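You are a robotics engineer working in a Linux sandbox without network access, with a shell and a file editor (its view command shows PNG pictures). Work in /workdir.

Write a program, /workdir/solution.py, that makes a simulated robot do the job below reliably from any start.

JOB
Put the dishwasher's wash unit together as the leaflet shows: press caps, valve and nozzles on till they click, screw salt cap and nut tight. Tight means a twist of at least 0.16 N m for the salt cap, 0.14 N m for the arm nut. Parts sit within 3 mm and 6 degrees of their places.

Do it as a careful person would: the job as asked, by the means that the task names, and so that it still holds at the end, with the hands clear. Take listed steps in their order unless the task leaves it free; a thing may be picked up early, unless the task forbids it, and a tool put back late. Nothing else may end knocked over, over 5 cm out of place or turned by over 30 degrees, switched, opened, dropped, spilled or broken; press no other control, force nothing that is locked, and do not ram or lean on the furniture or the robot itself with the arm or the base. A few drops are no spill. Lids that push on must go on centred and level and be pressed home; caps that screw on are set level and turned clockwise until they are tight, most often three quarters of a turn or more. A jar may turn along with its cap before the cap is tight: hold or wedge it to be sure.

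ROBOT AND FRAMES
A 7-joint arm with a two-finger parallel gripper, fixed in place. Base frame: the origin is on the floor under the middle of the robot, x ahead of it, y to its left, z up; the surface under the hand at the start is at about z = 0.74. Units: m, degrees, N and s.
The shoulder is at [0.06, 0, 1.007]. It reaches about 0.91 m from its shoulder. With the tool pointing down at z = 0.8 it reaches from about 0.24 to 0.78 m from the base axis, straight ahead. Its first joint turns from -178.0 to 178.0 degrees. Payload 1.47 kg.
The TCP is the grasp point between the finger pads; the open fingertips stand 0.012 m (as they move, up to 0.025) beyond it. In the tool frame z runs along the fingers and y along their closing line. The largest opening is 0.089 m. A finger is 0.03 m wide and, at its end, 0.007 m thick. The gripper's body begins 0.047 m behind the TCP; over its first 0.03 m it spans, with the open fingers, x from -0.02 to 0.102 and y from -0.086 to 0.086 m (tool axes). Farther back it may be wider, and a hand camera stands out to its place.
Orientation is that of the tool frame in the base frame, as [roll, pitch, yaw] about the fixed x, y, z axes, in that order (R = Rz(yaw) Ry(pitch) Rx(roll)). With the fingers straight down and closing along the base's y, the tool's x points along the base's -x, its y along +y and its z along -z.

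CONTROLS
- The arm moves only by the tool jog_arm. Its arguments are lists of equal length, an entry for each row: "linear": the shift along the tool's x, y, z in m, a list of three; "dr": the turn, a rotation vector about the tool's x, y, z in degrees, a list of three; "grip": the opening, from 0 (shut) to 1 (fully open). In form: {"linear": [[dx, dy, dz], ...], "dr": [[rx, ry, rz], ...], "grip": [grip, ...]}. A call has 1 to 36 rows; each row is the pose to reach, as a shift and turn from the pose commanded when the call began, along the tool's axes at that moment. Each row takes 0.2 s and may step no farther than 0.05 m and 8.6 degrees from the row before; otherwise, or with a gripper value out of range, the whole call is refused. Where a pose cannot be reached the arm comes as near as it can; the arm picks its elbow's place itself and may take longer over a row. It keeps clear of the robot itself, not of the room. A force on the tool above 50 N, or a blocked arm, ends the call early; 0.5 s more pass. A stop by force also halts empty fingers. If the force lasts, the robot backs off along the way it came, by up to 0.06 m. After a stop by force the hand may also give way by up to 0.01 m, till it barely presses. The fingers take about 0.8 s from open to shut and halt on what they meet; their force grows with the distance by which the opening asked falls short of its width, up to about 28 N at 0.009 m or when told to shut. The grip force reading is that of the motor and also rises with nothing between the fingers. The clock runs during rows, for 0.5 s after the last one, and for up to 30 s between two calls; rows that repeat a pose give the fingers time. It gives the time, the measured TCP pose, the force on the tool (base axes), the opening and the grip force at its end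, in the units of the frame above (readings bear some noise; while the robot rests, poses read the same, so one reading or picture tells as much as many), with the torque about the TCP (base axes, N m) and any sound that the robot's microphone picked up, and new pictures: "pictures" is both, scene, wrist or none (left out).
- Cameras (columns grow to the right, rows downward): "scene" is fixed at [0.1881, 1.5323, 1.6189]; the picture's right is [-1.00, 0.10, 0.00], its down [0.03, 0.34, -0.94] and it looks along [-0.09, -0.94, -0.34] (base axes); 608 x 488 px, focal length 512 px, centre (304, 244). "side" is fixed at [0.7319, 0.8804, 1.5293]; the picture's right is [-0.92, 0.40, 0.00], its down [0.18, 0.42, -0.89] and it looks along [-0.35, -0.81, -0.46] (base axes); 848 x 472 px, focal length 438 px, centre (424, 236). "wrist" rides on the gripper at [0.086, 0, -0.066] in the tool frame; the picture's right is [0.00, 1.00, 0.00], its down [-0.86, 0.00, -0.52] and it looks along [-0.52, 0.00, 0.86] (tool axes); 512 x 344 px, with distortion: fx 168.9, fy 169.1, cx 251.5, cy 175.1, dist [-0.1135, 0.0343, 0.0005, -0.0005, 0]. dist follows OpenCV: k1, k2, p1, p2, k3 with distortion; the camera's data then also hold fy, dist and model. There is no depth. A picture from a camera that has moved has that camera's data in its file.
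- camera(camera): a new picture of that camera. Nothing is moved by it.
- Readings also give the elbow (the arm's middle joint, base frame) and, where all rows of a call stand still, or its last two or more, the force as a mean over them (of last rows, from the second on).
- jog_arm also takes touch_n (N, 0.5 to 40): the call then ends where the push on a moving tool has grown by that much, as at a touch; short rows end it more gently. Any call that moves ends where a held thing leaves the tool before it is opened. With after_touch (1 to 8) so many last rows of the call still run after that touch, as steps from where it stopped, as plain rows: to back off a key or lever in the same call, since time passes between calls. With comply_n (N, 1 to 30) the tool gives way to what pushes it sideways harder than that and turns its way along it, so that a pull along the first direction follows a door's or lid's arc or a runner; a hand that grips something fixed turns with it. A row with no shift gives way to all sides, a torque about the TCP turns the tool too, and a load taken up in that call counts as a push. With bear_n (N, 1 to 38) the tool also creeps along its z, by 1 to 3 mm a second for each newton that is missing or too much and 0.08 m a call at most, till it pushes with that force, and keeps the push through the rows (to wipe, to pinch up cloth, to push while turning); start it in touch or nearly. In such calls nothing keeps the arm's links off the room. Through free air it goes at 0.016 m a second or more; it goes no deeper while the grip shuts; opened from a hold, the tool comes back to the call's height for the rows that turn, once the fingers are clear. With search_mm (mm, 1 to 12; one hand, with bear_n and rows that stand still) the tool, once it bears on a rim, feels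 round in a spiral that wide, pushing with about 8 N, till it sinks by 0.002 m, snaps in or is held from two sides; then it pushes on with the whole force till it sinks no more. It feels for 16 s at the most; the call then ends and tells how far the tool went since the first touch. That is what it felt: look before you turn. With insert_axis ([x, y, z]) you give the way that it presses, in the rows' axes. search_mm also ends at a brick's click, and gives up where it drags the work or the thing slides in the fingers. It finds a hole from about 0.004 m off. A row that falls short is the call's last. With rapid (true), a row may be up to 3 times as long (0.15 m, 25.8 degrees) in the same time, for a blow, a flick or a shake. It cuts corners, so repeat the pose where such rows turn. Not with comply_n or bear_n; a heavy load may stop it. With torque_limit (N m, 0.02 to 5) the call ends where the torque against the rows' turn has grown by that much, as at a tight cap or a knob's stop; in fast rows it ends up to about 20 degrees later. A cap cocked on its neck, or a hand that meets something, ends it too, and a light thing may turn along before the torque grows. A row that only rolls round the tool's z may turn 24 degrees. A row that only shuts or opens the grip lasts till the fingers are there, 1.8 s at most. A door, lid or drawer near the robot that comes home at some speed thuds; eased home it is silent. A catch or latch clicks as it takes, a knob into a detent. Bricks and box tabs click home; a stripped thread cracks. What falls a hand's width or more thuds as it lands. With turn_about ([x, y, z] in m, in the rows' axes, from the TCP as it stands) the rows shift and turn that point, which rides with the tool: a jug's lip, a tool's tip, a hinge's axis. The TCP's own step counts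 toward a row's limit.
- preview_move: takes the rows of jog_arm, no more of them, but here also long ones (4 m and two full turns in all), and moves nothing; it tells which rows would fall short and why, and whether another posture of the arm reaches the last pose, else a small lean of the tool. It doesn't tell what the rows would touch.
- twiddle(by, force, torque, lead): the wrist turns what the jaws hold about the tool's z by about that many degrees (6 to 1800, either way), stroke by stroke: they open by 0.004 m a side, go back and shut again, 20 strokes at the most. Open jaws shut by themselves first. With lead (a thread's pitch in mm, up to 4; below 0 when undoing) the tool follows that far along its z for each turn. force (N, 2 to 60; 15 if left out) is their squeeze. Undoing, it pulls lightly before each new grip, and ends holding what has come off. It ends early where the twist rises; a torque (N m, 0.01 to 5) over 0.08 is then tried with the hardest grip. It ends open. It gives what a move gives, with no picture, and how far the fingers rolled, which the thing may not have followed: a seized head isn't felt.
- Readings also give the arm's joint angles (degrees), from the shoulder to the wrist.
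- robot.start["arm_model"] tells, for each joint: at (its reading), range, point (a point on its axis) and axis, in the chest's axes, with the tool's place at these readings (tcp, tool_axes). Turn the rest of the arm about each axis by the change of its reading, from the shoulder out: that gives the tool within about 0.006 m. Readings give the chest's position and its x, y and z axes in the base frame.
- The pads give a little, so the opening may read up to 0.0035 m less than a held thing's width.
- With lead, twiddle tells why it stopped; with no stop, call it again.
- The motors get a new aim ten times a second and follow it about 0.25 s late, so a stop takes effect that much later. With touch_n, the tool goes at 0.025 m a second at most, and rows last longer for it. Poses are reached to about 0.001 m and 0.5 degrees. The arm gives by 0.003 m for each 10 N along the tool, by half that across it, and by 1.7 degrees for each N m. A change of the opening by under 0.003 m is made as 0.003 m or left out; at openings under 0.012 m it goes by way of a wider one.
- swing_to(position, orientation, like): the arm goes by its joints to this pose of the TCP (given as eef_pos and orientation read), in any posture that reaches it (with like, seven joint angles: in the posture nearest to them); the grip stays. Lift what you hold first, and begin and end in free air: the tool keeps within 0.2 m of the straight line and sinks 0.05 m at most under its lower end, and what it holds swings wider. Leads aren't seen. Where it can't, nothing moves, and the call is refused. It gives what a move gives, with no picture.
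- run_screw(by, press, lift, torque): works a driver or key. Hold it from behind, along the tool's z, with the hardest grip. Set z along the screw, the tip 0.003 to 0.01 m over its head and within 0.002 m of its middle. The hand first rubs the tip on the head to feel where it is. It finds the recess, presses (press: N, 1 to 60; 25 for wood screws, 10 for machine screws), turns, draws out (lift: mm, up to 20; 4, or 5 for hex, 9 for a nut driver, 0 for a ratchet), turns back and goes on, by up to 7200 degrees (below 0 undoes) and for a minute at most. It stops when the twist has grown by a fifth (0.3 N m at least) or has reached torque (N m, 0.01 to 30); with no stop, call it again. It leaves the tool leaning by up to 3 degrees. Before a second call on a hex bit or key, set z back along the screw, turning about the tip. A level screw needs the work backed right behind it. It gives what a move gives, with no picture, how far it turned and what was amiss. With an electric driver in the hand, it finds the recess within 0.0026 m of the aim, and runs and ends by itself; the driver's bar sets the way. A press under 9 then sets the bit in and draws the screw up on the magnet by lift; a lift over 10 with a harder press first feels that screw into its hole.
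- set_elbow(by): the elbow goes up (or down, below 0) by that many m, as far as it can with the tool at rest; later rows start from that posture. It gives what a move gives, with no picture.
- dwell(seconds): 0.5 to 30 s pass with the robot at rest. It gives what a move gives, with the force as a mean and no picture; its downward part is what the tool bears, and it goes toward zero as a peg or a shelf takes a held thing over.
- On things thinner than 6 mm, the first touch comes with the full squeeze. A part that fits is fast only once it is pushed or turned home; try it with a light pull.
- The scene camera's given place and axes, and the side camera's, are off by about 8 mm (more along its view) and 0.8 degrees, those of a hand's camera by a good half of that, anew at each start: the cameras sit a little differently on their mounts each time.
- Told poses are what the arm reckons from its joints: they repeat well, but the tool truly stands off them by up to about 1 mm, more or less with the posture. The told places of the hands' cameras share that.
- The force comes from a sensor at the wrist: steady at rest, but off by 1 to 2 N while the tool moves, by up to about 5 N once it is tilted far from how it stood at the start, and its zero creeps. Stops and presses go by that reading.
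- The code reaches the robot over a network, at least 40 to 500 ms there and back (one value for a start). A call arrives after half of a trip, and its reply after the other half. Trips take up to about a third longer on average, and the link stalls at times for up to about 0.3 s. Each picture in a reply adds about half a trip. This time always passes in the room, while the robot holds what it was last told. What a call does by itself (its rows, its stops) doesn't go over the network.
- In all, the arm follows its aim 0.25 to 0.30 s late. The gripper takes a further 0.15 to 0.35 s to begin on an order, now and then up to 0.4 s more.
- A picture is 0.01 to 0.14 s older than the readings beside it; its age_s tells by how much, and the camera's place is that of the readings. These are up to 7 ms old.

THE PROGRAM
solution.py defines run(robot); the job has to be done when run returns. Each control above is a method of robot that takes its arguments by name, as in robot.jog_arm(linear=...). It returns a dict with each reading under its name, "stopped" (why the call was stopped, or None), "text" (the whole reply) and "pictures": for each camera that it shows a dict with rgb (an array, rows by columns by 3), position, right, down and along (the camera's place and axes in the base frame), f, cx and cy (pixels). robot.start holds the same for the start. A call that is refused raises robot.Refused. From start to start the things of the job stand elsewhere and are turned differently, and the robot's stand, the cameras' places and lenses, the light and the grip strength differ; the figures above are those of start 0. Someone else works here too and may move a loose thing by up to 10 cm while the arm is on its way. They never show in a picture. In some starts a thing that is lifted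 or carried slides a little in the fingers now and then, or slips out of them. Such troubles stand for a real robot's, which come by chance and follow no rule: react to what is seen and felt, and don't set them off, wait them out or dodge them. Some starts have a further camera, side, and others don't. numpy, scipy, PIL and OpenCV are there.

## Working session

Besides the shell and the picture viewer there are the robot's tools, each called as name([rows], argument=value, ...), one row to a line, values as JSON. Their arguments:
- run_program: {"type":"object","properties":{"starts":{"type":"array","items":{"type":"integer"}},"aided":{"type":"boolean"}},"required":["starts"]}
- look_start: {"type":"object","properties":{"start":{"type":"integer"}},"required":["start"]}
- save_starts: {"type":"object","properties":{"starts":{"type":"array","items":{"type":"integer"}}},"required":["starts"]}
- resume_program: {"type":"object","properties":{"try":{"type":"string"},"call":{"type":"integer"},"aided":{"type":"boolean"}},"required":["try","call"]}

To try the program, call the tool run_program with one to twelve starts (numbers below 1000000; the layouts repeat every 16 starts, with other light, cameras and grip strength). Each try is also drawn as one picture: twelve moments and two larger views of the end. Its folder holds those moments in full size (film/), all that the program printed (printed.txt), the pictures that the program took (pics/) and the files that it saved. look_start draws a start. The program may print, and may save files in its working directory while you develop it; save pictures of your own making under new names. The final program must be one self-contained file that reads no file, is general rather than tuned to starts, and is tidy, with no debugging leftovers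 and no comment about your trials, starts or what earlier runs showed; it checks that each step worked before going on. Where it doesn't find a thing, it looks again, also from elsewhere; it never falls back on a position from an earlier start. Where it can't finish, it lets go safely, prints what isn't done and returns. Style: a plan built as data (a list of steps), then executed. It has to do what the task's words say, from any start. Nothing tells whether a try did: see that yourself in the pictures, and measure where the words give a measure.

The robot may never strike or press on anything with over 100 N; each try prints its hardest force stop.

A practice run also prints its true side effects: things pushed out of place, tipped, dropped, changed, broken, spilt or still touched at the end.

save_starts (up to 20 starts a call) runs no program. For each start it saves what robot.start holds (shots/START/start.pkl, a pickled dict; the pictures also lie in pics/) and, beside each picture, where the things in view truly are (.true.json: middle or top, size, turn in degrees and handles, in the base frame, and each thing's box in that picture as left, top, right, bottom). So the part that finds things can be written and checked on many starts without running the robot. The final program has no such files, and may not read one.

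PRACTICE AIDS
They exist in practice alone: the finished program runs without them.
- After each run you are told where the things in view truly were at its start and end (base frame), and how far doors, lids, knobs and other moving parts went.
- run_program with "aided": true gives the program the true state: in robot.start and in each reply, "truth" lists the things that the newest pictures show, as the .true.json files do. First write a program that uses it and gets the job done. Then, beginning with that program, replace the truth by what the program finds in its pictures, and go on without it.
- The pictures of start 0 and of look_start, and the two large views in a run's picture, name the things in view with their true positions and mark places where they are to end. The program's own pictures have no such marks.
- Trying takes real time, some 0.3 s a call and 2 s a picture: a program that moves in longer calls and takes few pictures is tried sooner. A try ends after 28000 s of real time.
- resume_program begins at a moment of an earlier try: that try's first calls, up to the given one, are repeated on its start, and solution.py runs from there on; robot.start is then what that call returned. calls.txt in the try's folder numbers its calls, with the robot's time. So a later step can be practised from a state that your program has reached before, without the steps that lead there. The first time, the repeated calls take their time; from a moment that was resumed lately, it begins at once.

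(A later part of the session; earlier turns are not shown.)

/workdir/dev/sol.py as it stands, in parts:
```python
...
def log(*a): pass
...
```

run_program(starts=[48,49,50,51,52,56,57,58,59,60,61,62])

```text
start 48: the program ran to its end; ended at 973 s after 536 calls; force stops 0; side effects: none; picture: runs/016_start48/film.png
truly, at the start (base frame, m): wash unit base middle [0.498, -0.148, 0.8], turned 92.0 degrees; fine filter middle [0.33, 0.218, 0.76], turned -82.0 degrees; coarse filter middle [0.341, 0.133, 0.767], turned -82.0 degrees; sump sieve middle [0.531, 0.22, 0.755], turned -82.0 degrees; drain rotor middle [0.423, 0.236, 0.756], turned -82.0 degrees; float middle [0.435, 0.078, 0.754], turned -82.0 degrees; salt strainer middle [0.662, -0.522, 0.753], turned 114.0 degrees; feed tower middle [0.511, -0.464, 0.765], turned 85.0 degrees; bearing ring middle [0.47, -0.535, 0.749], turned -90.0 degrees; bare spray arm middle [0.445, -0.385, 0.755], turned 0.0 degrees; drain cover middle [0.434, 0.156, 0.759], turned -82.0 degrees; check valve middle [0.361, 0.065, 0.757], turned -82.0 degrees; float cap middle [0.518, 0.097, 0.751], turned -82.0 degrees; salt cap middle [0.545, -0.54, 0.759], turned -90.0 degrees; arm nut middle [0.41, -0.54, 0.753], turned -90.0 degrees; nozzle middle [0.399, -0.476, 0.753], turned 31.0 degrees
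truly, at the end (base frame, m): wash unit base middle [0.498, -0.148, 0.8], turned 92.0 degrees; fine filter middle [0.33, 0.218, 0.76], turned -82.0 degrees; coarse filter middle [0.341, 0.133, 0.767], turned -82.0 degrees; sump sieve middle [0.531, 0.22, 0.755], turned -82.0 degrees; drain rotor middle [0.423, 0.236, 0.756], turned -82.0 degrees; float middle [0.435, 0.078, 0.754], turned -82.0 degrees; salt strainer middle [0.662, -0.522, 0.753], turned 114.0 degrees; feed tower middle [0.508, -0.147, 0.801], turned -113.0 degrees; bearing ring middle [0.47, -0.535, 0.749], turned -90.0 degrees; bare spray arm middle [0.445, -0.385, 0.755], turned 0.0 degrees; drain cover middle [0.434, 0.156, 0.759], turned -82.0 degrees; check valve middle [0.361, 0.065, 0.757], turned -82.0 degrees; float cap middle [0.518, 0.097, 0.751], turned -82.0 degrees; salt cap middle [0.545, -0.54, 0.759], turned -90.0 degrees; arm nut middle [0.41, -0.54, 0.753], turned -90.0 degrees; nozzle middle [0.399, -0.476, 0.753], turned 31.0 degrees
Could not lay the bearing ring: the bearing ring is not where it seemed to be.
Not done: lay the bearing ring; lay the spray arm; screw the arm nut; press the blue nozzle; press the blue nozzle; press the blue nozzle; press the blue nozzle; press the orange nozzle; press the orange nozzle; align the spray arm; inspect the wash unit.

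start 49: the program ran to its end; ended at 1651 s after 765 calls; force stops 0; side effects: wu nut is still touched; picture: runs/016_start49/film.png
truly, at the start (base frame, m): wash unit base middle [0.366, 0.468, 0.8], turned -128.0 degrees; fine filter middle [-0.018, 0.661, 0.76], turned -39.0 degrees; coarse filter middle [0.048, 0.607, 0.767], turned -39.0 degrees; sump sieve middle [0.128, 0.8, 0.755], turned -39.0 degrees; drain rotor middle [0.038, 0.737, 0.756], turned -39.0 degrees; float middle [0.155, 0.63, 0.754], turned -39.0 degrees; salt strainer middle [0.749, 0.317, 0.753], turned 162.0 degrees; feed tower middle [0.556, 0.413, 0.761], turned 27.0 degrees; bearing ring middle [0.64, 0.166, 0.749], turned -45.0 degrees; bare spray arm middle [0.516, 0.255, 0.755], turned 45.0 degrees; drain cover middle [0.1, 0.687, 0.759], turned -39.0 degrees; check valve middle [0.109, 0.57, 0.757], turned -39.0 degrees; float cap middle [0.202, 0.701, 0.751], turned -39.0 degrees; salt cap middle [0.685, 0.24, 0.759], turned 66.0 degrees; arm nut middle [0.601, 0.12, 0.753], turned -45.0 degrees; nozzle middle [0.585, 0.17, 0.753], turned -152.0 degrees
truly, at the end (base frame, m): wash unit base middle [0.366, 0.468, 0.8], turned -128.0 degrees; fine filter middle [-0.018, 0.661, 0.76], turned -39.0 degrees; coarse filter middle [0.048, 0.607, 0.767], turned -39.0 degrees; sump sieve middle [0.128, 0.8, 0.755], turned -39.0 degrees; drain rotor middle [0.038, 0.737, 0.756], turned -39.0 degrees; float middle [0.155, 0.63, 0.754], turned -39.0 degrees; salt strainer middle [0.749, 0.317, 0.753], turned 162.0 degrees; feed tower middle [0.358, 0.475, 0.801], turned 26.0 degrees; bare spray arm middle [0.358, 0.475, 0.843], turned 52.0 degrees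; drain cover middle [0.1, 0.687, 0.759], turned -39.0 degrees; check valve middle [0.109, 0.57, 0.757], turned -39.0 degrees; float cap middle [0.202, 0.701, 0.751], turned -39.0 degrees; salt cap middle [0.685, 0.24, 0.759], turned 66.0 degrees; arm nut middle [0.359, 0.476, 0.881], turned 150.0 degrees; nozzle middle [0.585, 0.17, 0.753], turned -152.0 degrees; nozzle middle [0.53, 0.165, 0.753], turned -83.0 degrees

start 50: the program ran to its end; ended at 1650 s after 854 calls; force stops 0; side effects: none; picture: runs/016_start50/film.png
truly, at the start (base frame, m): wash unit base middle [0.446, 0.346, 0.8], turned -121.0 degrees; fine filter middle [0.123, 0.557, 0.76], turned -32.0 degrees; coarse filter middle [0.195, 0.512, 0.767], turned -32.0 degrees; sump sieve middle [0.251, 0.713, 0.755], turned -32.0 degrees; drain rotor middle [0.17, 0.64, 0.756], turned -32.0 degrees; float middle [0.298, 0.547, 0.754], turned -32.0 degrees; salt strainer middle [0.738, 0.229, 0.757], turned -86.0 degrees; feed tower middle [0.693, 0.191, 0.765], turned -45.0 degrees; bearing ring middle [0.728, 0.144, 0.749], turned -131.0 degrees; bare spray arm middle [0.622, 0.219, 0.755], turned 45.0 degrees; drain cover middle [0.237, 0.597, 0.759], turned -32.0 degrees; check valve middle [0.259, 0.482, 0.757], turned -32.0 degrees; float cap middle [0.336, 0.623, 0.751], turned -32.0 degrees; salt cap middle [0.803, 0.18, 0.759], turned -45.0 degrees; arm nut middle [0.707, 0.085, 0.753], turned -45.0 degrees; nozzle middle [0.658, 0.142, 0.753], turned -45.0 degrees
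truly, at the end (base frame, m): wash unit base middle [0.446, 0.346, 0.8], turned -121.0 degrees; fine filter middle [0.123, 0.557, 0.76], turned -32.0 degrees; coarse filter middle [0.195, 0.512, 0.767], turned -32.0 degrees; sump sieve middle [0.251, 0.713, 0.755], turned -32.0 degrees; drain rotor middle [0.17, 0.64, 0.756], turned -32.0 degrees; float middle [0.298, 0.547, 0.754], turned -32.0 degrees; salt strainer middle [0.738, 0.229, 0.757], turned -86.0 degrees; feed tower middle [0.437, 0.351, 0.801], turned -18.0 degrees; bearing ring middle [0.437, 0.352, 0.827], turned 175.0 degrees; bare spray arm middle [0.437, 0.352, 0.843], turned 60.0 degrees; drain cover middle [0.237, 0.597, 0.759], turned -32.0 degrees; check valve middle [0.259, 0.482, 0.757], turned -32.0 degrees; float cap middle [0.336, 0.623, 0.751], turned -32.0 degrees; salt cap middle [0.715, 0.126, 0.759], turned -48.0 degrees; arm nut middle [0.437, 0.351, 0.858], turned 162.0 degrees; nozzle middle [0.492, 0.445, 0.857], turned -162.0 degrees
Could not press the blue nozzle: the blue nozzle cannot be reached.

start 51: the program ran to its end; ended at 1196 s after 582 calls; force stops 0; side effects: none; picture: runs/016_start51/film.png
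truly, at the start (base frame, m): wash unit base middle [0.395, 0.393, 0.8], turned 116.0 degrees; fine filter middle [0.078, 0.622, 0.76], turned -45.0 degrees; coarse filter middle [0.138, 0.562, 0.767], turned -45.0 degrees; sump sieve middle [0.237, 0.746, 0.755], turned -45.0 degrees; drain rotor middle [0.141, 0.693, 0.756], turned -45.0 degrees; float middle [0.246, 0.574, 0.754], turned -45.0 degrees; salt strainer middle [0.786, 0.352, 0.753], turned 111.0 degrees; feed tower middle [0.658, 0.226, 0.765], turned -45.0 degrees; bearing ring middle [0.711, 0.166, 0.749], turned -45.0 degrees; bare spray arm middle [0.587, 0.255, 0.755], turned 45.0 degrees; drain cover middle [0.198, 0.636, 0.759], turned -45.0 degrees; check valve middle [0.194, 0.52, 0.757], turned -45.0 degrees; float cap middle [0.3, 0.64, 0.751], turned -45.0 degrees; salt cap middle [0.767, 0.216, 0.759], turned -45.0 degrees; arm nut middle [0.672, 0.12, 0.753], turned -45.0 degrees; parts tray middle [0.198, 0.644, 0.746], turned -45.0 degrees
truly, at the end (base frame, m): wash unit base middle [0.396, 0.392, 0.8], turned 116.0 degrees; fine filter middle [0.078, 0.622, 0.76], turned -45.0 degrees; coarse filter middle [0.138, 0.562, 0.767], turned -45.0 degrees; sump sieve middle [0.237, 0.746, 0.755], turned -45.0 degrees; drain rotor middle [0.141, 0.693, 0.756], turned -45.0 degrees; float middle [0.246, 0.574, 0.754], turned -45.0 degrees; salt strainer middle [0.786, 0.352, 0.753], turned 111.0 degrees; feed tower middle [0.404, 0.397, 0.801], turned -17.0 degrees; bearing ring middle [0.405, 0.396, 0.827], turned 4.0 degrees; bare spray arm middle [0.405, 0.396, 0.843], turned 117.0 degrees; drain cover middle [0.198, 0.636, 0.759], turned -45.0 degrees; check valve middle [0.194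, 0.52, 0.757], turned -45.0 degrees; float cap middle [0.3, 0.64, 0.751], turned -45.0 degrees; salt cap middle [0.767, 0.216, 0.759], turned -45.0 degrees; arm nut middle [0.404, 0.397, 0.858], turned 153.0 degrees; nozzle middle [0.454, 0.3, 0.857], turned -102.0 degrees
The wash unit is put together.

start 52: the program ran to its end; ended at 1251 s after 611 calls; force stops 0; side effects: none; picture: runs/016_start52/film.png
truly, at the start (base frame, m): wash unit base middle [0.43, 0.289, 0.8], turned -123.0 degrees; fine filter middle [0.094, 0.478, 0.76], turned -28.0 degrees; coarse filter middle [0.17, 0.438, 0.767], turned -28.0 degrees; sump sieve middle [0.21, 0.643, 0.755], turned -28.0 degrees; drain rotor middle [0.134, 0.564, 0.756], turned -28.0 degrees; float middle [0.269, 0.481, 0.754], turned -28.0 degrees; salt strainer middle [0.782, 0.215, 0.753], turned 61.0 degrees; feed tower middle [0.724, 0.119, 0.765], turned 41.0 degrees; bearing ring middle [0.612, -0.029, 0.749], turned -144.0 degrees; bare spray arm middle [0.587, 0.113, 0.755], turned 45.0 degrees; drain cover middle [0.205, 0.527, 0.759], turned -28.0 degrees; check valve middle [0.236, 0.414, 0.757], turned -28.0 degrees; float cap middle [0.302, 0.56, 0.751], turned -28.0 degrees; salt cap middle [0.767, 0.074, 0.759], turned -45.0 degrees; arm nut middle [0.672, -0.021, 0.753], turned -45.0 degrees; nozzle middle [0.494, 0.118, 0.749], turned 176.0 degrees
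truly, at the end (base frame, m): wash unit base middle [0.43, 0.289, 0.8], turned -123.0 degrees; fine filter middle [0.094, 0.478, 0.76], turned -28.0 degrees; coarse filter middle [0.17, 0.438, 0.767], turned -28.0 degrees; sump sieve middle [0.21, 0.643, 0.755], turned -28.0 degrees; drain rotor middle [0.134, 0.564, 0.756], turned -28.0 degrees; float middle [0.269, 0.481, 0.754], turned -28.0 degrees; salt strainer middle [0.782, 0.215, 0.753], turned 61.0 degrees; feed tower middle [0.422, 0.295, 0.801], turned 53.0 degrees; bearing ring middle [0.422, 0.295, 0.827], turned -117.0 degrees; bare spray arm middle [0.522, 0.202, 0.758], turned 55.0 degrees; drain cover middle [0.205, 0.527, 0.759], turned -28.0 degrees; check valve middle [0.236, 0.414, 0.757], turned -28.0 degrees; float cap middle [0.302, 0.56, 0.751], turned -28.0 degrees; salt cap middle [0.767, 0.074, 0.759], turned -45.0 degrees; arm nut middle [0.672, -0.021, 0.753], turned -45.0 degrees; nozzle middle [0.578, 0.01, 0.753], turned 56.0 degrees
Could not lay the spray arm: the spray arm was not found.
Not done: lay the spray arm; screw the arm nut; press the blue nozzle; press the blue nozzle; press the blue nozzle; press the blue nozzle; press the orange nozzle; press the orange nozzle; align the spray arm; inspect the wash unit.

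start 56: the program ran to its end; ended at 1651 s after 735 calls; force stops 0; side effects: none; picture: runs/016_start56/film.png
truly, at the start (base frame, m): wash unit base middle [0.398, 0.301, 0.8], turned 44.0 degrees; fine filter middle [0.129, 0.502, 0.76], turned -41.0 degrees; coarse filter middle [0.194, 0.447, 0.767], turned -41.0 degrees; sump sieve middle [0.278, 0.638, 0.755], turned -41.0 degrees; drain rotor middle [0.187, 0.577, 0.756], turned -41.0 degrees; float middle [0.301, 0.467, 0.754], turned -41.0 degrees; salt strainer middle [0.753, 0.166, 0.757], turned -45.0 degrees; feed tower middle [0.82, 0.206, 0.761], turned -115.0 degrees; bearing ring middle [0.705, 0.089, 0.749], turned 0.0 degrees; bare spray arm middle [0.622, 0.149, 0.755], turned 45.0 degrees; drain cover middle [0.248, 0.525, 0.759], turned -41.0 degrees; check valve middle [0.254, 0.409, 0.757], turned -41.0 degrees; float cap middle [0.35, 0.537, 0.751], turned -41.0 degrees; salt cap middle [0.803, 0.11, 0.759], turned -45.0 degrees; arm nut middle [0.707, 0.014, 0.753], turned -45.0 degrees; nozzle middle [0.644, 0.069, 0.753], turned 8.0 degrees
truly, at the end (base frame, m): wash unit base middle [0.398, 0.301, 0.8], turned 44.0 degrees; fine filter middle [0.13, 0.502, 0.76], turned -41.0 degrees; coarse filter middle [0.194, 0.447, 0.767], turned -41.0 degrees; sump sieve middle [0.279, 0.638, 0.755], turned -41.0 degrees; drain rotor middle [0.301, 0.267, 0.792], turned -71.0 degrees; float middle [0.385, 0.359, 0.79], turned -56.0 degrees; salt strainer middle [0.439, 0.399, 0.793], turned -26.0 degrees; feed tower middle [0.82, 0.206, 0.761], turned -115.0 degrees; bearing ring middle [0.705, 0.089, 0.749], turned 0.0 degrees; bare spray arm middle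 [0.622, 0.149, 0.755], turned 45.0 degrees; drain cover middle [0.291, 0.458, 0.759], turned -26.0 degrees; check valve middle [0.249, 0.426, 0.757], turned -38.0 degrees; float cap middle [0.387, 0.381, 0.788], turned -1.0 degrees; salt cap middle [0.439, 0.398, 0.797], turned -28.0 degrees; arm nut middle [0.707, 0.014, 0.753], turned -45.0 degrees; nozzle middle [0.644, 0.069, 0.753], turned 8.0 degrees
Could not press the float cap: the float cap cannot be taken.

start 57: the program ran to its end; ended at 1652 s after 900 calls; force stops 0; side effects: wu coarse on the floor; picture: runs/016_start57/film.png
truly, at the start (base frame, m): wash unit base middle [0.467, 0.497, 0.8], turned 47.0 degrees; fine filter middle [0.025, 0.662, 0.76], turned -36.0 degrees; coarse filter middle [0.095, 0.612, 0.767], turned -36.0 degrees; sump sieve middle [0.162, 0.81, 0.755], turned -36.0 degrees; drain rotor middle [0.077, 0.742, 0.756], turned -36.0 degrees; float middle [0.199, 0.642, 0.754], turned -36.0 degrees; salt strainer middle [0.697, 0.303, 0.757], turned 20.0 degrees; feed tower middle [0.58, 0.405, 0.761], turned 56.0 degrees; bearing ring middle [0.675, 0.202, 0.749], turned -45.0 degrees; bare spray arm middle [0.551, 0.29, 0.755], turned 45.0 degrees; drain cover middle [0.142, 0.695, 0.759], turned -36.0 degrees; check valve middle [0.157, 0.58, 0.757], turned -36.0 degrees; float cap middle [0.242, 0.716, 0.751], turned -36.0 degrees; salt cap middle [0.629, 0.262, 0.759], turned -102.0 degrees; arm nut middle [0.636, 0.156, 0.753], turned -45.0 degrees; nozzle middle [0.565, 0.18, 0.753], turned 41.0 degrees
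truly, at the end (base frame, m): wash unit base middle [0.467, 0.497, 0.8], turned 47.0 degrees; fine filter middle [0.451, 0.392, 0.796], turned -128.0 degrees; coarse filter middle [0.068, 0.529, 0.023], turned 158.0 degrees; sump sieve middle [0.561, 0.507, 0.791], turned -134.0 degrees; drain rotor middle [0.371, 0.457, 0.792], turned -69.0 degrees; float middle [0.451, 0.553, 0.79], turned -98.0 degrees; salt strainer middle [0.502, 0.595, 0.793], turned 37.0 degrees; feed tower middle [0.58, 0.405, 0.761], turned 56.0 degrees; bearing ring middle [0.675, 0.202, 0.749], turned -45.0 degrees; bare spray arm middle [0.552, 0.29, 0.755], turned 45.0 degrees; drain cover middle [0.372, 0.457, 0.796], turned -129.0 degrees; check valve middle [0.408, 0.508, 0.793], turned 0.0 degrees; float cap middle [0.451, 0.553, 0.814], turned -101.0 degrees; salt cap middle [0.502, 0.596, 0.797], turned 143.0 degrees; arm nut middle [0.636, 0.156, 0.753], turned -45.0 degrees; nozzle middle [0.565, 0.18, 0.753], turned 41.0 degrees

start 58: the program ran to its end; ended at 1081 s after 583 calls; force stops 0; side effects: none; picture: runs/016_start58/film.png
truly, at the start (base frame, m): wash unit base middle [0.455, 0.397, 0.8], turned 30.0 degrees; fine filter middle [0.07, 0.542, 0.76], turned -36.0 degrees; coarse filter middle [0.138, 0.492, 0.767], turned -36.0 degrees; sump sieve middle [0.208, 0.688, 0.755], turned -36.0 degrees; drain rotor middle [0.122, 0.622, 0.756], turned -36.0 degrees; float middle [0.243, 0.52, 0.754], turned -36.0 degrees; salt strainer middle [0.681, 0.206, 0.757], turned -126.0 degrees; feed tower middle [0.658, 0.156, 0.765], turned -45.0 degrees; bearing ring middle [0.711, 0.096, 0.749], turned -45.0 degrees; bare spray arm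 middle [0.587, 0.184, 0.755], turned 45.0 degrees; drain cover middle [0.186, 0.574, 0.759], turned -36.0 degrees; check valve middle [0.201, 0.458, 0.757], turned -36.0 degrees; float cap middle [0.287, 0.593, 0.751], turned -36.0 degrees; salt cap middle [0.75, 0.146, 0.759], turned 62.0 degrees; arm nut middle [0.672, 0.05, 0.753], turned -45.0 degrees; nozzle middle [0.612, 0.139, 0.753], turned -176.0 degrees
truly, at the end (base frame, m): wash unit base middle [0.455, 0.397, 0.8], turned 30.0 degrees; fine filter middle [0.409, 0.301, 0.796], turned -144.0 degrees; coarse filter middle [0.408, 0.301, 0.806], turned -144.0 degrees; sump sieve middle [0.539, 0.417, 0.795], turned -119.0 degrees; drain rotor middle [0.352, 0.387, 0.792], turned -64.0 degrees; float middle [0.455, 0.455, 0.79], turned -56.0 degrees; salt strainer middle [0.516, 0.481, 0.793], turned -98.0 degrees; feed tower middle [0.658, 0.156, 0.765], turned -45.0 degrees; bearing ring middle [0.711, 0.096, 0.749], turned -45.0 degrees; bare spray arm middle [0.587, 0.184, 0.755], turned 45.0 degrees; drain cover middle [0.352, 0.386, 0.796], turned -45.0 degrees; check valve middle [0.402, 0.424, 0.793], turned -13.0 degrees; float cap middle [0.456, 0.455, 0.814], turned -56.0 degrees; salt cap middle [0.517, 0.481, 0.797], turned 106.0 degrees; arm nut middle [0.672, 0.05, 0.753], turned -45.0 degrees; nozzle middle [0.612, 0.139, 0.753], turned -176.0 degrees
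Could not lay the sump sieve: the sump sieve is not where it seemed to be.
Not done: lay the sump sieve.

start 59: the program ran to its end; ended at 1653 s after 889 calls; force stops 0; side effects: none; picture: runs/016_start59/film.png
truly, at the start (base frame, m): wash unit base middle [0.422, 0.444, 0.8], turned 38.0 degrees; fine filter middle [0.103, 0.611, 0.76], turned -47.0 degrees; coarse filter middle [0.161, 0.549, 0.767], turned -47.0 degrees; sump sieve middle [0.266, 0.729, 0.755], turned -47.0 degrees; drain rotor middle [0.169, 0.679, 0.756], turned -47.0 degrees; float middle [0.269, 0.557, 0.754], turned -47.0 degrees; salt strainer middle [0.78, 0.346, 0.753], turned -132.0 degrees; feed tower middle [0.677, 0.26, 0.765], turned -141.0 degrees; bearing ring middle [0.711, 0.166, 0.749], turned -45.0 degrees; bare spray arm middle [0.587, 0.255, 0.755], turned 45.0 degrees; drain cover middle [0.223, 0.621, 0.759], turned -47.0 degrees; check valve middle [0.216, 0.504, 0.757], turned -47.0 degrees; float cap middle [0.326, 0.621, 0.751], turned -47.0 degrees; salt cap middle [0.767, 0.216, 0.759], turned -45.0 degrees; arm nut middle [0.672, 0.12, 0.753], turned -45.0 degrees; nozzle middle [0.598, 0.12, 0.753], turned 112.0 degrees
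truly, at the end (base frame, m): wash unit base middle [0.422, 0.444, 0.8], turned 38.0 degrees; fine filter middle [0.103, 0.611, 0.76], turned -47.0 degrees; coarse filter middle [0.161, 0.549, 0.767], turned -47.0 degrees; sump sieve middle [0.266, 0.729, 0.755], turned -47.0 degrees; drain rotor middle [0.322, 0.42, 0.792], turned -56.0 degrees; float middle [0.415, 0.502, 0.79], turned -59.0 degrees; salt strainer middle [0.471, 0.536, 0.793], turned 84.0 degrees; feed tower middle [0.677, 0.26, 0.765], turned -141.0 degrees; bare spray arm middle [0.587, 0.254, 0.755], turned 45.0 degrees; drain cover middle [0.223, 0.621, 0.759], turned -47.0 degrees; check valve middle [0.216, 0.504, 0.757], turned -47.0 degrees; salt cap middle [0.503, 0.501, 0.802], turned 124.0 degrees; arm nut middle [0.671, 0.121, 0.753], turned -45.0 degrees; parts tray middle [0.643, 0.198, 0.746], turned -45.0 degrees
truly, parts that move: brown carton left bottom flap turns from 90 (shut) to 0 (open) degrees: 0 at the start, 0 to 0 on the way, 0 at the end; brown carton front bottom flap turns from 90 (shut) to 0 (open) degrees: -0 at the start, -0 to -0 on the way, -0 at the end

start 60: the program ran to its end; ended at 1354 s after 609 calls; force stops 0; side effects: none; picture: runs/016_start60/film.png
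truly, at the start (base frame, m): wash unit base middle [0.453, 0.303, 0.8], turned -116.0 degrees; fine filter middle [0.059, 0.48, 0.76], turned -37.0 degrees; coarse filter middle [0.126, 0.429, 0.767], turned -37.0 degrees; sump sieve middle [0.2, 0.624, 0.755], turned -37.0 degrees; drain rotor middle [0.113, 0.559, 0.756], turned -37.0 degrees; float middle [0.232, 0.455, 0.754], turned -37.0 degrees; salt strainer middle [0.707, 0.161, 0.757], turned -159.0 degrees; feed tower middle [0.743, 0.073, 0.765], turned -160.0 degrees; bearing ring middle [0.702, 0.025, 0.749], turned -46.0 degrees; bare spray arm middle [0.58, 0.116, 0.755], turned 44.0 degrees; drain cover middle [0.176, 0.51, 0.759], turned -37.0 degrees; check valve middle [0.188, 0.394, 0.757], turned -37.0 degrees; float cap middle [0.277, 0.527, 0.751], turned -37.0 degrees; salt cap middle [0.838, 0.165, 0.755], turned 167.0 degrees; arm nut middle [0.628, 0.082, 0.753], turned 116.0 degrees; nozzle middle [0.613, 0.038, 0.753], turned -46.0 degrees
truly, at the end (base frame, m): wash unit base middle [0.453, 0.303, 0.8], turned -116.0 degrees; fine filter middle [0.437, 0.408, 0.796], turned -79.0 degrees; coarse filter middle [0.436, 0.408, 0.806], turned -70.0 degrees; sump sieve middle [0.367, 0.266, 0.791], turned 64.0 degrees; drain rotor middle [0.531, 0.369, 0.792], turned -66.0 degrees; float middle [0.484, 0.254, 0.79], turned -132.0 degrees; salt strainer middle [0.449, 0.199, 0.793], turned -145.0 degrees; feed tower middle [0.743, 0.073, 0.765], turned -160.0 degrees; bearing ring middle [0.702, 0.025, 0.749], turned -46.0 degrees; bare spray arm middle [0.58, 0.116, 0.755], turned 44.0 degrees; drain cover middle [0.532, 0.369, 0.796], turned -77.0 degrees; check valve middle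 [0.512, 0.31, 0.793], turned -33.0 degrees; float cap middle [0.485, 0.254, 0.814], turned 105.0 degrees; salt cap middle [0.449, 0.198, 0.797], turned 161.0 degrees; arm nut middle [0.628, 0.082, 0.753], turned 116.0 degrees; nozzle middle [0.613, 0.038, 0.753], turned -46.0 degrees
The wash unit is put together.

start 61: the program ran to its end; ended at 1653 s after 805 calls; force stops 0; side effects: none; picture: runs/016_start61/film.png
truly, at the start (base frame, m): wash unit base middle [0.463, 0.426, 0.8], turned -50.0 degrees; fine filter middle [0.081, 0.608, 0.76], turned -39.0 degrees; coarse filter middle [0.147, 0.554, 0.767], turned -39.0 degrees; sump sieve middle [0.227, 0.747, 0.755], turned -39.0 degrees; drain rotor middle [0.137, 0.685, 0.756], turned -39.0 degrees; float middle [0.253, 0.577, 0.754], turned -39.0 degrees; salt strainer middle [0.637, 0.332, 0.753], turned 113.0 degrees; feed tower middle [0.754, 0.236, 0.765], turned -71.0 degrees; bearing ring middle [0.746, 0.131, 0.749], turned -45.0 degrees; bare spray arm middle [0.622, 0.219, 0.755], turned 45.0 degrees; drain cover middle [0.199, 0.634, 0.759], turned -39.0 degrees; check valve middle [0.207, 0.518, 0.757], turned -39.0 degrees; float cap middle [0.301, 0.648, 0.751], turned -39.0 degrees; salt cap middle [0.824, 0.327, 0.755], turned -78.0 degrees; arm nut middle [0.707, 0.085, 0.753], turned -45.0 degrees; nozzle middle [0.658, 0.142, 0.753], turned -45.0 degrees
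truly, at the end (base frame, m): wash unit base middle [0.463, 0.426, 0.8], turned -50.0 degrees; fine filter middle [0.081, 0.608, 0.76], turned -39.0 degrees; coarse filter middle [0.147, 0.554, 0.767], turned -39.0 degrees; sump sieve middle [0.227, 0.747, 0.755], turned -39.0 degrees; drain rotor middle [0.436, 0.525, 0.792], turned -41.0 degrees; float middle [0.52, 0.435, 0.79], turned -67.0 degrees; salt strainer middle [0.557, 0.379, 0.793], turned 120.0 degrees; bearing ring middle [0.746, 0.131, 0.749], turned -45.0 degrees; bare spray arm middle [0.622, 0.219, 0.755], turned 45.0 degrees; drain cover middle [0.199, 0.634, 0.759], turned -39.0 degrees; check valve middle [0.207, 0.518, 0.757], turned -39.0 degrees; float cap middle [0.301, 0.648, 0.751], turned -39.0 degrees; salt cap middle [0.695, 0.2, 0.77], turned 102.0 degrees; arm nut middle [0.707, 0.085, 0.753], turned -45.0 degrees; nozzle middle [0.658, 0.142, 0.753], turned -45.0 degrees; nozzle middle [0.572, 0.247, 0.749], turned -136.0 degrees

start 62: the program ran to its end; ended at 1662 s after 805 calls; force stops 0; side effects: wu rotor on the floor; picture: runs/016_start62/film.png
truly, at the start (base frame, m): wash unit base middle [0.378, 0.313, 0.8], turned -44.0 degrees; fine filter middle [0.082, 0.539, 0.76], turned -26.0 degrees; coarse filter middle [0.158, 0.503, 0.767], turned -26.0 degrees; sump sieve middle [0.191, 0.709, 0.755], turned -26.0 degrees; drain rotor middle [0.119, 0.627, 0.756], turned -26.0 degrees; float middle [0.257, 0.55, 0.754], turned -26.0 degrees; salt strainer middle [0.704, 0.22, 0.757], turned 45.0 degrees; feed tower middle [0.672, 0.139, 0.765], turned 28.0 degrees; bearing ring middle [0.711, 0.096, 0.749], turned -45.0 degrees; bare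 spray arm middle [0.587, 0.184, 0.755], turned 45.0 degrees; drain cover middle [0.191, 0.592, 0.759], turned -26.0 degrees; check valve middle [0.226, 0.481, 0.757], turned -26.0 degrees; float cap middle [0.286, 0.63, 0.751], turned -26.0 degrees; salt cap middle [0.835, 0.24, 0.755], turned -122.0 degrees; arm nut middle [0.672, 0.05, 0.753], turned -45.0 degrees; nozzle middle [0.564, 0.245, 0.749], turned -148.0 degrees
truly, at the end (base frame, m): wash unit base middle [0.378, 0.313, 0.8], turned -44.0 degrees; fine filter middle [0.272, 0.332, 0.796], turned -49.0 degrees; coarse filter middle [0.158, 0.503, 0.767], turned -26.0 degrees; sump sieve middle [0.191, 0.709, 0.755], turned -26.0 degrees; drain rotor middle [-0.114, 0.232, 0.017], turned 71.0 degrees; float middle [0.434, 0.329, 0.79], turned -103.0 degrees; salt strainer middle [0.476, 0.277, 0.793], turned 60.0 degrees; feed tower middle [0.672, 0.139, 0.765], turned 28.0 degrees; bare spray arm middle [0.587, 0.184, 0.755], turned 45.0 degrees; drain cover middle [0.339, 0.409, 0.796], turned -48.0 degrees; check valve middle [0.335, 0.43, 0.819], turned -116.0 degrees; float cap middle [0.434, 0.329, 0.814], turned -55.0 degrees; salt cap middle [0.476, 0.277, 0.797], turned -112.0 degrees; nozzle middle [0.564, 0.245, 0.749], turned -148.0 degrees; nozzle middle [0.576, 0.089, 0.753], turned -45.0 degrees; nozzle middle [0.604, 0.136, 0.753], turned -162.0 degrees
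Could not lay the drain rotor: the drain rotor was not found.
```

```bash
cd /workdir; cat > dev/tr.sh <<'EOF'
#!/bin/bash
# tr.sh BATCH starts...
b=$1; shift
for s in "$@"; do echo "=== $s"; awk '/^=====/{h=$0} /^  #[0-9]+ t[0-9]/{t=$2} /TROUBLE|GIVEN|Traceback|CAPPED|struck|missed|trial|closed at|tray moved/{print NR" "t" "substr(h,7,22)"|"substr($0,4,110)} /examined/{printf "%s ", "[" NR ":" $2 "," $4 "]"}' /workdir/runs/${b}_start$s/log.txt; done
EOF
chmod +x dev/tr.sh; dev/tr.sh 016 48 49 50 51 52 56
```

```text
=== 48
96 t152 lay the feed tower (0,|TROUBLE FORCED DROP feed tower at [ 527.87 -388.84  871.8 ] floor 744 
[125:90,1.0] [134:90,0.87] [164:0,0.98] 255 t366 lay the bearing ring (|TROUBLE the bearing ring is not where it seemed to be 
[284:0,0.96] 350 t486 lay the bearing ring (|TROUBLE the bearing ring is not where it seemed to be 
[379:0,0.96] 445 t606 lay the bearing ring (|TROUBLE the bearing ring is not where it seemed to be 
[474:0,0.98] 540 t724 lay the bearing ring (|TROUBLE the bearing ring is not where it seemed to be 
[569:0,1.0] 635 t844 lay the bearing ring (|TROUBLE the bearing ring is not where it seemed to be 
[664:0,0.98] 730 t962 lay the bearing ring (|TROUBLE the bearing ring is not where it seemed to be 
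731 t962 lay the bearing ring (|GIVEN UP
=== 49
92 t157 lay the feed tower (0,|TROUBLE FORCED DROP feed tower at [456.47 454.57 872.3 ] floor 780 
[121:90,0.62] [130:90,0.33] 166 t251 lay the feed tower (0,|TROUBLE the feed tower is not where it seemed to be 
[203:90,0.5] [212:90,0.28] [243:90,0.55] [252:90,0.38] [283:90,0.56] [292:90,0.39] [323:90,0.52] [332:90,0.36] [363:90,0.68] [372:90,0.36] 384 t681 lay the feed tower (0,|TROUBLE the feed tower is not where it seemed to be 
[445:90,0.65] [454:90,0.33] 490 t848 lay the feed tower (0,|TROUBLE the feed tower is not where it seemed to be 
[535:90,0.5] [544:90,0.31] [575:90,0.6] [584:90,0.34] [615:90,0.53] [624:90,0.31] [655:90,0.5] [664:90,0.36] [695:90,0.52] [704:90,0.35] 716 t1281 lay the feed tower (0,|TROUBLE the feed tower is not where it seemed to be 
[761:90,0.61] [770:90,0.35] [785:90,0.61] [794:90,0.47] [827:0,0.96] 867 t1533 lay the bearing ring (|TROUBLE FORCED DROP bearing ring at [390.98 457.17 871.8 ] floor 780 
[896:0,0.96] 964 t1650 screw the arm nut (0, |CAPPED
=== 50
115 t169 lay the bearing ring (|TROUBLE FORCED DROP bearing ring at [468.27 342.79 872.6 ] floor 780 
[144:90,1.0] [153:90,0.92] [183:90,0.97] [192:90,0.91] 201 t299 lay the bearing ring (|TROUBLE the fingers met something by the bearing ring 
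[255:90,0.94] [264:90,0.83] [294:0,0.88] 360 t514 screw the arm nut (0, |TROUBLE FORCED DROP arm nut at [568.3  265.99 871.7 ] floor 740 
[393:180,0.92] [402:180,0.83] [432:90,0.66] [441:90,0.37] [464:90,0.9] [473:90,0.78] [503:0,0.95] 648 t980 press the blue nozzle |TROUBLE FORCED DROP blue nozzle at [413.18 313.27 866.7 ] floor 780 
739 t1069 press the blue nozzle |TROUBLE FORCED DROP blue nozzle at [557.57 266.21 885.8 ] floor 740 
[773:90,0.84] [782:90,0.85] 783 t1114 press the blue nozzle |TROUBLE the blue nozzle cannot be reached 
812 t1148 press the blue nozzle |tray moved [ 0.54 -1.57 -0.83] 0.85
[815:90,0.95] [824:90,0.83] 867 t1229 press the blue nozzle |tray moved [-0.65  1.39  0.02] 0.79
[871:90,1.0] [880:90,0.86] [910:0,1.0] 984 t1371 press the blue nozzle |TROUBLE the blue nozzle cannot be reached 
1013 t1404 press the blue nozzle |TROUBLE the blue nozzle cannot be reached 
1042 t1434 press the blue nozzle |TROUBLE the blue nozzle cannot be reached 
1071 t1465 press the blue nozzle |TROUBLE the blue nozzle cannot be reached 
1100 t1496 press the blue nozzle |TROUBLE the blue nozzle cannot be reached 
1129 t1527 press the blue nozzle |TROUBLE the blue nozzle cannot be reached 
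1130 t1527 press the blue nozzle |GIVEN UP
1260 t1650 align the spray arm No|CAPPED
=== 51
115 t179 lay the bearing ring (|TROUBLE FORCED DROP bearing ring at [686.89 198.05 872.1 ] floor 744 
[144:0,0.98] 204 t295 lay the spray arm (0, |TROUBLE FORCED DROP spray arm at [567.78 274.26 871.8 ] floor 744 
417 t624 press the blue nozzle |TROUBLE FORCED DROP blue nozzle at [543.11 287.58 886.7 ] floor 740 
[450:90,0.95] [459:90,0.83] [489:0,0.96] 704 t935 press the orange nozzl|TROUBLE FORCED DROP orange nozzle at [509.66 279.02 866.2 ] floor 740 
[737:90,0.81] [746:90,0.78] [776:0,0.9] [854:0,0.96] === 52
90 t138 lay the feed tower (0,|TROUBLE FORCED DROP feed tower at [579.8  240.06 871.6 ] floor 740 
[119:90,1.0] [128:90,0.86] 151 t229 lay the feed tower (0,|tray moved [-2.51 -0.65 -0.64] 0.79
153 t238 lay the feed tower (0,|TROUBLE the arm did not get there (it fell short) 
182 t288 lay the feed tower (0,|tray moved [2.37 0.43 0.26] 0.88
183 t288 lay the feed tower (0,|struck feed tower
[187:0,0.83] [209:0,0.89] 274 t395 lay the spray arm (0, |TROUBLE FORCED DROP spray arm at [525.48 204.43 872.2 ] floor 740 
364 t554 lay the spray arm (0, |TROUBLE the spray arm was not found 
454 t718 lay the spray arm (0, |TROUBLE the spray arm was not found 
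544 t882 lay the spray arm (0, |TROUBLE the spray arm was not found 
643 t1069 lay the spray arm (0, |TROUBLE there is no free spot on the trays 
668 t1097 lay the spray arm (0, |struck spray arm
733 t1235 lay the spray arm (0, |TROUBLE the spray arm was not found 
734 t1235 lay the spray arm (0, |GIVEN UP
=== 56
85 t172 lay the salt strainer |TROUBLE FORCED DROP salt strainer at [647.99 280.   818.9 ] floor 740 
[114:0,1.0] 265 t423 press the float cap (3|TROUBLE FORCED DROP float cap at [385.26 358.21 831.2 ] floor 780 
[294:90,0.93] [303:90,0.88] 416 t674 press the float cap (3|TROUBLE the float cap cannot be taken 
553 t905 press the float cap (3|TROUBLE the float cap cannot be taken 
690 t1137 press the float cap (3|TROUBLE the float cap cannot be taken 
827 t1363 press the float cap (3|TROUBLE the float cap cannot be taken 
964 t1590 press the float cap (3|TROUBLE the float cap cannot be taken 
965 t1590 press the float cap (3|GIVEN UP
985 t1619 press the drain cover |TROUBLE FORCED DROP drain cover at [280.19 450.39 827.4 ] floor 744 
1012 t1650 press the drain cover |CAPPED
```

```bash
cd /workdir && sleep 1; dev/tr.sh 016 57 58 59 60 61 62
```

```text
=== 57
80 t138 lay the salt strainer |TROUBLE FORCED DROP salt strainer at [617.64 460.05 818.2 ] floor 740 
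106 t164 lay the salt strainer |struck blue nozzle
[110:0,1.0] 150 t213 lay the float (30, 60)|TROUBLE FORCED DROP float at [390.44 584.82 830.1 ] floor 740 
[179:0,1.0] 347 t448 press the float cap (3|TROUBLE FORCED DROP float cap at [296.47 633.68 831.7 ] floor 740 
[376:90,0.64] [385:180,0.9] [416:90,0.95] [425:90,0.85] [455:0,1.0] 511 t678 press the drain cover |TROUBLE FORCED DROP drain cover at [291.46 573.71 827.3 ] floor 740 
[540:180,1.0] [549:180,0.89] [579:90,0.92] [588:90,0.81] [618:0,1.0] 791 t1023 lay the coarse filter |TROUBLE FORCED DROP coarse filter at [381.16 468.96 825.8 ] floor 780 
[836:90,0.81] [845:90,0.56] 890 t1181 lay the coarse filter |TROUBLE there is no room to put the coarse filter down 
951 t1282 lay the coarse filter |struck coarse filter
1016 t1397 lay the coarse filter |TROUBLE the coarse filter was not found 
1106 t1544 lay the coarse filter |TROUBLE the coarse filter was not found 
1174 t1652 lay the coarse filter |CAPPED
=== 58
105 t176 lay the float (30, 60)|TROUBLE the float has slid in the fingers 
197 t295 screw the salt cap (96|TROUBLE FORCED DROP salt cap at [707.16 248.13 819.2 ] floor 744 
[226:0,0.73] 357 t502 press the drain cover |TROUBLE FORCED DROP drain cover at [185.64 573.82 805.7 ] floor 744 
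[386:0,1.0] 448 t606 lay the fine filter (-|TROUBLE FORCED DROP fine filter at [219.74 486.7  822.2 ] floor 744 
[477:0,1.0] 562 t734 lay the sump sieve (72|TROUBLE FORCED DROP sump sieve at [533.23 406.16 848.6 ] floor 780 
589 t764 lay the sump sieve (72|closed at 0.0 for 11.0
590 t764 lay the sump sieve (72|TROUBLE the sump sieve is not where it seemed to be 
623 t805 lay the sump sieve (72|TROUBLE the fingers met something by the sump sieve 
683 t874 lay the sump sieve (72|TROUBLE the sump sieve is not where it seemed to be 
743 t945 lay the sump sieve (72|TROUBLE the sump sieve is not where it seemed to be 
784 t988 lay the sump sieve (72|TROUBLE the sump sieve is not where it seemed to be 
785 t988 lay the sump sieve (72|GIVEN UP
805 t1014 lay the coarse filter |TROUBLE FORCED DROP coarse filter at [307.35 406.96 823.8 ] floor 780 
[835:0,1.0] === 59
96 t160 lay the salt strainer |TROUBLE FORCED DROP salt strainer at [619.54 336.27 819.8 ] floor 744 
[165:180,0.9] [174:180,0.54] [204:180,0.82] [213:180,0.85] [243:90,0.98] [252:90,0.72] [282:90,0.94] [291:90,0.86] [321:0,1.0] 361 t579 lay the float (30, 60)|TROUBLE FORCED DROP float at [268.97 556.93 807.  ] floor 744 
[390:0,1.0] 471 t701 screw the salt cap (96|TROUBLE FORCED DROP salt cap at [495.99 509.18 820.2 ] floor 780 
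[540:90,0.59] [549:90,0.32] 585 t859 screw the salt cap (96|TROUBLE the salt cap is not where it seemed to be 
[646:90,0.56] [655:90,0.27] [678:90,0.54] [689:90,0.06] 690 t1022 screw the salt cap (96|TROUBLE the salt cap cannot be reached 
715 t1059 screw the salt cap (96|struck salt cap
[751:90,0.61] [760:90,0.28] [807:90,0.6] [816:90,0.22] [863:90,0.57] [872:90,0.26] [935:90,0.68] [944:90,0.3] [991:90,0.6] [1000:90,0.29] 1012 t1563 screw the salt cap (96|TROUBLE the salt cap is not where it seemed to be 
[1073:90,0.55] 1074 t1653 screw the salt cap (96|CAPPED
=== 60
105 t185 lay the float (30, 60)|TROUBLE FORCED DROP float at [485.11 255.61 900.8 ] floor 780 
[134:0,1.0] 174 t276 lay the drain rotor (-|TROUBLE FORCED DROP drain rotor at [354.52 501.13 820.7 ] floor 740 
[203:0,0.95] 312 t479 press the float cap (3|TROUBLE FORCED DROP float cap at [407.1  404.26 871.8 ] floor 780 
[341:90,0.86] [350:90,0.67] [380:90,0.95] [389:90,0.36] [404:90,0.95] [413:90,0.86] [443:90,0.95] [452:90,0.91] [482:0,0.94] 630 t992 press the check valve |TROUBLE FORCED DROP check valve at [330.03 389.9  823.6 ] floor 740 
[659:90,0.83] [668:90,0.79] [698:90,0.85] [707:90,0.76] [737:0,0.92] 822 t1284 lay the coarse filter |TROUBLE FORCED DROP coarse filter at [125.65 428.51 804.1 ] floor 744 
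[851:0,1.0] === 61
130 t203 lay the drain rotor (-|TROUBLE FORCED DROP drain rotor at [282.56 631.1  821.  ] floor 744 
[159:0,0.96] 215 t314 screw the salt cap (96|TROUBLE FORCED DROP salt cap at [638.99 291.8  819.1 ] floor 744 
241 t345 screw the salt cap (96|struck blue nozzle
[246:90,0.84] [255:90,0.75] [309:90,0.57] [318:90,0.22] [365:90,0.57] [374:90,0.26] [421:90,0.56] [430:90,0.27] [477:90,0.51] [486:90,0.28] [533:90,0.57] [542:90,0.29] 554 t938 screw the salt cap (96|TROUBLE the salt cap is not where it seemed to be 
[615:90,0.53] [624:90,0.28] [671:90,0.64] [680:90,0.3] [727:90,0.61] [736:90,0.27] [783:90,0.58] [792:90,0.3] [839:90,0.56] [848:90,0.28] 860 t1491 screw the salt cap (96|TROUBLE the salt cap is not where it seemed to be 
[921:90,0.54] [930:90,0.26] 952 t1652 screw the salt cap (96|CAPPED
=== 62
105 t182 lay the float (30, 60)|TROUBLE FORCED DROP float at [404.19 389.01 829.5 ] floor 780 
[134:0,1.0] 174 t275 lay the drain rotor (-|TROUBLE FORCED DROP drain rotor at [238.75 540.93 821.7 ] floor 744 
264 t434 lay the drain rotor (-|TROUBLE the drain rotor was not found 
354 t597 lay the drain rotor (-|TROUBLE the drain rotor was not found 
444 t755 lay the drain rotor (-|TROUBLE the drain rotor was not found 
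534 t917 lay the drain rotor (-|TROUBLE the drain rotor was not found 
624 t1077 lay the drain rotor (-|TROUBLE the drain rotor was not found 
625 t1077 lay the drain rotor (-|GIVEN UP
794 t1305 lay the fine filter (-|TROUBLE FORCED DROP fine filter at [272.69 330.64 804.5 ] floor 780 
[814:0,1.0] 871 t1402 press the check valve |TROUBLE FORCED DROP check valve at [341.15 415.26 823.3 ] floor 780 
961 t1590 press the check valve |TROUBLE the check valve was not found 
997 t1662 press the check valve |CAPPED
```

```bash
cd /workdir && grep -n 'record bearing\|offset\|calibrated' runs/016_start48/log.txt | head -5; sed -n 205,256p runs/016_start48/log.txt | cut -c1-170; sed -n 280,300p runs/016_start48/log.txt | cut -c1-170
```

```text
23:   calibrated 0.99
32:   calibrated 0.99
60:   record bearing ring [ 469.15 -535.86  744.  ] 0.92 lean 0 {'bearing ring': np.float64(0.92)}
69:offset [0.49 0.47 0.25]
281:   record bearing ring [ 468.81 -535.93  744.  ] 0.52 lean 0 {'bearing ring': np.float64(0.52)}
   nadir [-0.08  0.18 -0.34] 0.96 0.87
   neighbour salt cap 0.03
  #135 t307 jog_arm 10  p[333.4, -477.8, 898.6] F[0.3, -0.3, -0.1] Tz0.00 w38.8/0 j3,7 -10,-2
  #136 picture
  #137 t309 jog_arm 7  p[424.2, -598.2, 898.6] F[0.3, -0.2, -0.1] Tz0.00 w38.8/0 j3,7 -8,-4
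  #138 picture
  #139 t311 jog_arm 7  p[540.8, -508.3, 899.1] F[0.3, -0.2, -0.2] Tz0.00 w38.8/0 j3,7 -5,-2
  #140 picture
  #141 t313 jog_arm 7  p[448.5, -390.5, 898.1] F[0.4, -0.2, 0.1] Tz-0.01 w38.8/0 j3,7 -6,-2
  #142 picture
   record salt cap [ 544.09 -541.01  744.  ] 0.67 lean 0 {'salt cap': np.float64(0.67)}
  #143 t322 jog_arm 12  p[472.8, -450.1, 797.9] F[0.4, -0.1, -0.1] Tz0.00 w38.8/0 j3,7 -10,40
  #144 picture
   nadir [-0.08 -0.01 -0.52] 0.96 0.9
   neighbour salt cap 0.02
  #145 t325 jog_arm 10  p[333.8, -477.9, 898.7] F[0.3, -0.1, -0.1] Tz-0.01 w38.8/0 j3,7 -12,-2
  #146 picture
  #147 t327 jog_arm 7  p[424.7, -597.5, 898.0] F[0.4, 0.0, -0.1] Tz-0.01 w38.8/0 j3,7 -10,-5
  #148 picture
  #149 t329 jog_arm 7  p[540.1, -508.0, 898.5] F[0.5, -0.3, 0.0] Tz-0.01 w38.8/0 j3,7 -6,-4
  #150 picture
  #151 t331 jog_arm 7  p[448.6, -389.6, 898.2] F[0.5, -0.2, -0.3] Tz0.00 w38.8/0 j3,7 -8,-1
  #152 picture
   record salt cap [ 544.09 -540.94  744.  ] 0.67 lean 0 {'salt cap': np.float64(0.67)}
  #153 t339 jog_arm 12  p[473.4, -449.5, 798.1] F[0.4, -0.2, 0.0] Tz-0.01 w38.8/0 j3,7 -10,40
  #154 picture
   nadir [ 0.18 -0.39 -0.3 ] 0.98 0.76
   neighbour salt cap 0.01
  #155 t342 jog_arm 10  p[333.7, -477.6, 898.6] F[0.4, -0.1, -0.1] Tz-0.01 w38.8/0 j3,7 -13,-2
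  #156 picture
  #157 t344 jog_arm 7  p[423.8, -597.7, 899.1] F[0.5, -0.2, -0.1] Tz-0.02 w38.8/0 j3,7 -10,-5
  #158 picture
  #159 t346 jog_arm 7  p[540.8, -508.4, 898.9] F[0.4, -0.3, -0.2] Tz0.00 w38.8/0 j3,7 -5,-3
  #160 picture
  #161 t349 jog_arm 7  p[448.6, -389.3, 898.8] F[0.2, 0.1, -0.1] Tz0.00 w38.8/0 j3,7 -6,-2
  #162 picture
   record salt cap [ 543.97 -541.03  744.  ] 0.67 lean 0 {'salt cap': np.float64(0.67)}
  #163 t357 jog_arm 12  p[472.8, -450.3, 797.5] F[0.4, -0.5, -0.2] Tz0.00 w38.8/0 j3,7 -12,39
  #164 picture
   nadir [ 0.1   0.6  -0.84] 0.94 0.89
   neighbour salt cap 0.02
  #165 t360 jog_arm 10  p[333.4, -477.7, 899.1] F[0.2, -0.3, 0.2] Tz-0.01 w38.8/0 j3,7 -14,-3
  #166 picture
  #167 t362 jog_arm 7  p[424.0, -598.0, 899.0] F[0.3, 0.0, -0.2] Tz-0.01 w38.8/0 j3,7 -9,-5
  #168 picture
  #169 t364 jog_arm 7  p[541.2, -508.6, 899.0] F[0.3, 0.0, -0.1] Tz-0.01 w38.8/0 j3,7 -6,-3
  #170 picture
  #171 t366 jog_arm 7  p[448.9, -389.9, 898.1] F[0.4, -0.1, 0.0] Tz-0.01 w38.8/0 j3,7 -7,-2
  #172 picture
   record salt cap [ 543.92 -540.92  744.  ] 0.67 lean 0 {'salt cap': np.float64(0.67)}
   TROUBLE the bearing ring is not where it seemed to be 
  #173 t372 jog_arm 1  p[449.0, -389.9, 898.2] F[0.4, -0.1, 0.0] Tz-0.01 w38.8/0 j3,7 -7,-2
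  #192 picture
   record bearing ring [ 468.81 -535.93  744.  ] 0.52 lean 0 {'bearing ring': np.float64(0.52)}
  #193 t404 jog_arm 12  p[471.5, -449.9, 797.7] F[0.1, -0.2, -0.2] Tz-0.01 w38.8/0 j3,7 -16,38
  #194 picture
   examined 0 -56 0.96
  #195 t407 jog_arm 4  p[472.8, -449.9, 798.0] F[0.3, -0.3, -0.1] Tz-0.01 w38.8/0 j3,7 -16,38
  #196 picture
   nadir [ 0.04 -0.2  -0.48] 0.96 0.87
   neighbour salt cap 0.04
  #197 t410 jog_arm 10  p[334.2, -477.3, 898.5] F[0.3, -0.5, 0.0] Tz-0.01 w38.8/0 j3,7 -18,-4
  #198 picture
  #199 t412 jog_arm 7  p[423.8, -597.4, 898.9] F[0.3, -0.4, -0.2] Tz0.00 w38.8/0 j3,7 -14,-8
  #200 picture
  #201 t414 jog_arm 7  p[541.1, -507.6, 898.1] F[0.3, -0.4, 0.1] Tz0.00 w38.8/0 j3,7 -9,-5
  #202 picture
  #203 t416 jog_arm 7  p[448.7, -389.4, 899.1] F[0.3, -0.4, 0.0] Tz0.01 w38.8/0 j3,7 -11,-3
  #204 picture
   record salt cap [ 543.89 -541.04  744.  ] 0.66 lean 0 {'salt cap': np.float64(0.66)}
  #205 t424 jog_arm 12  p[472.7, -450.2, 797.7] F[0.2, -0.4, -0.3] Tz0.00 w38.8/0 j3,7 -16,38
  #206 picture
   nadir [-0.09  0.01 -0.9 ] 0.96 0.91
```

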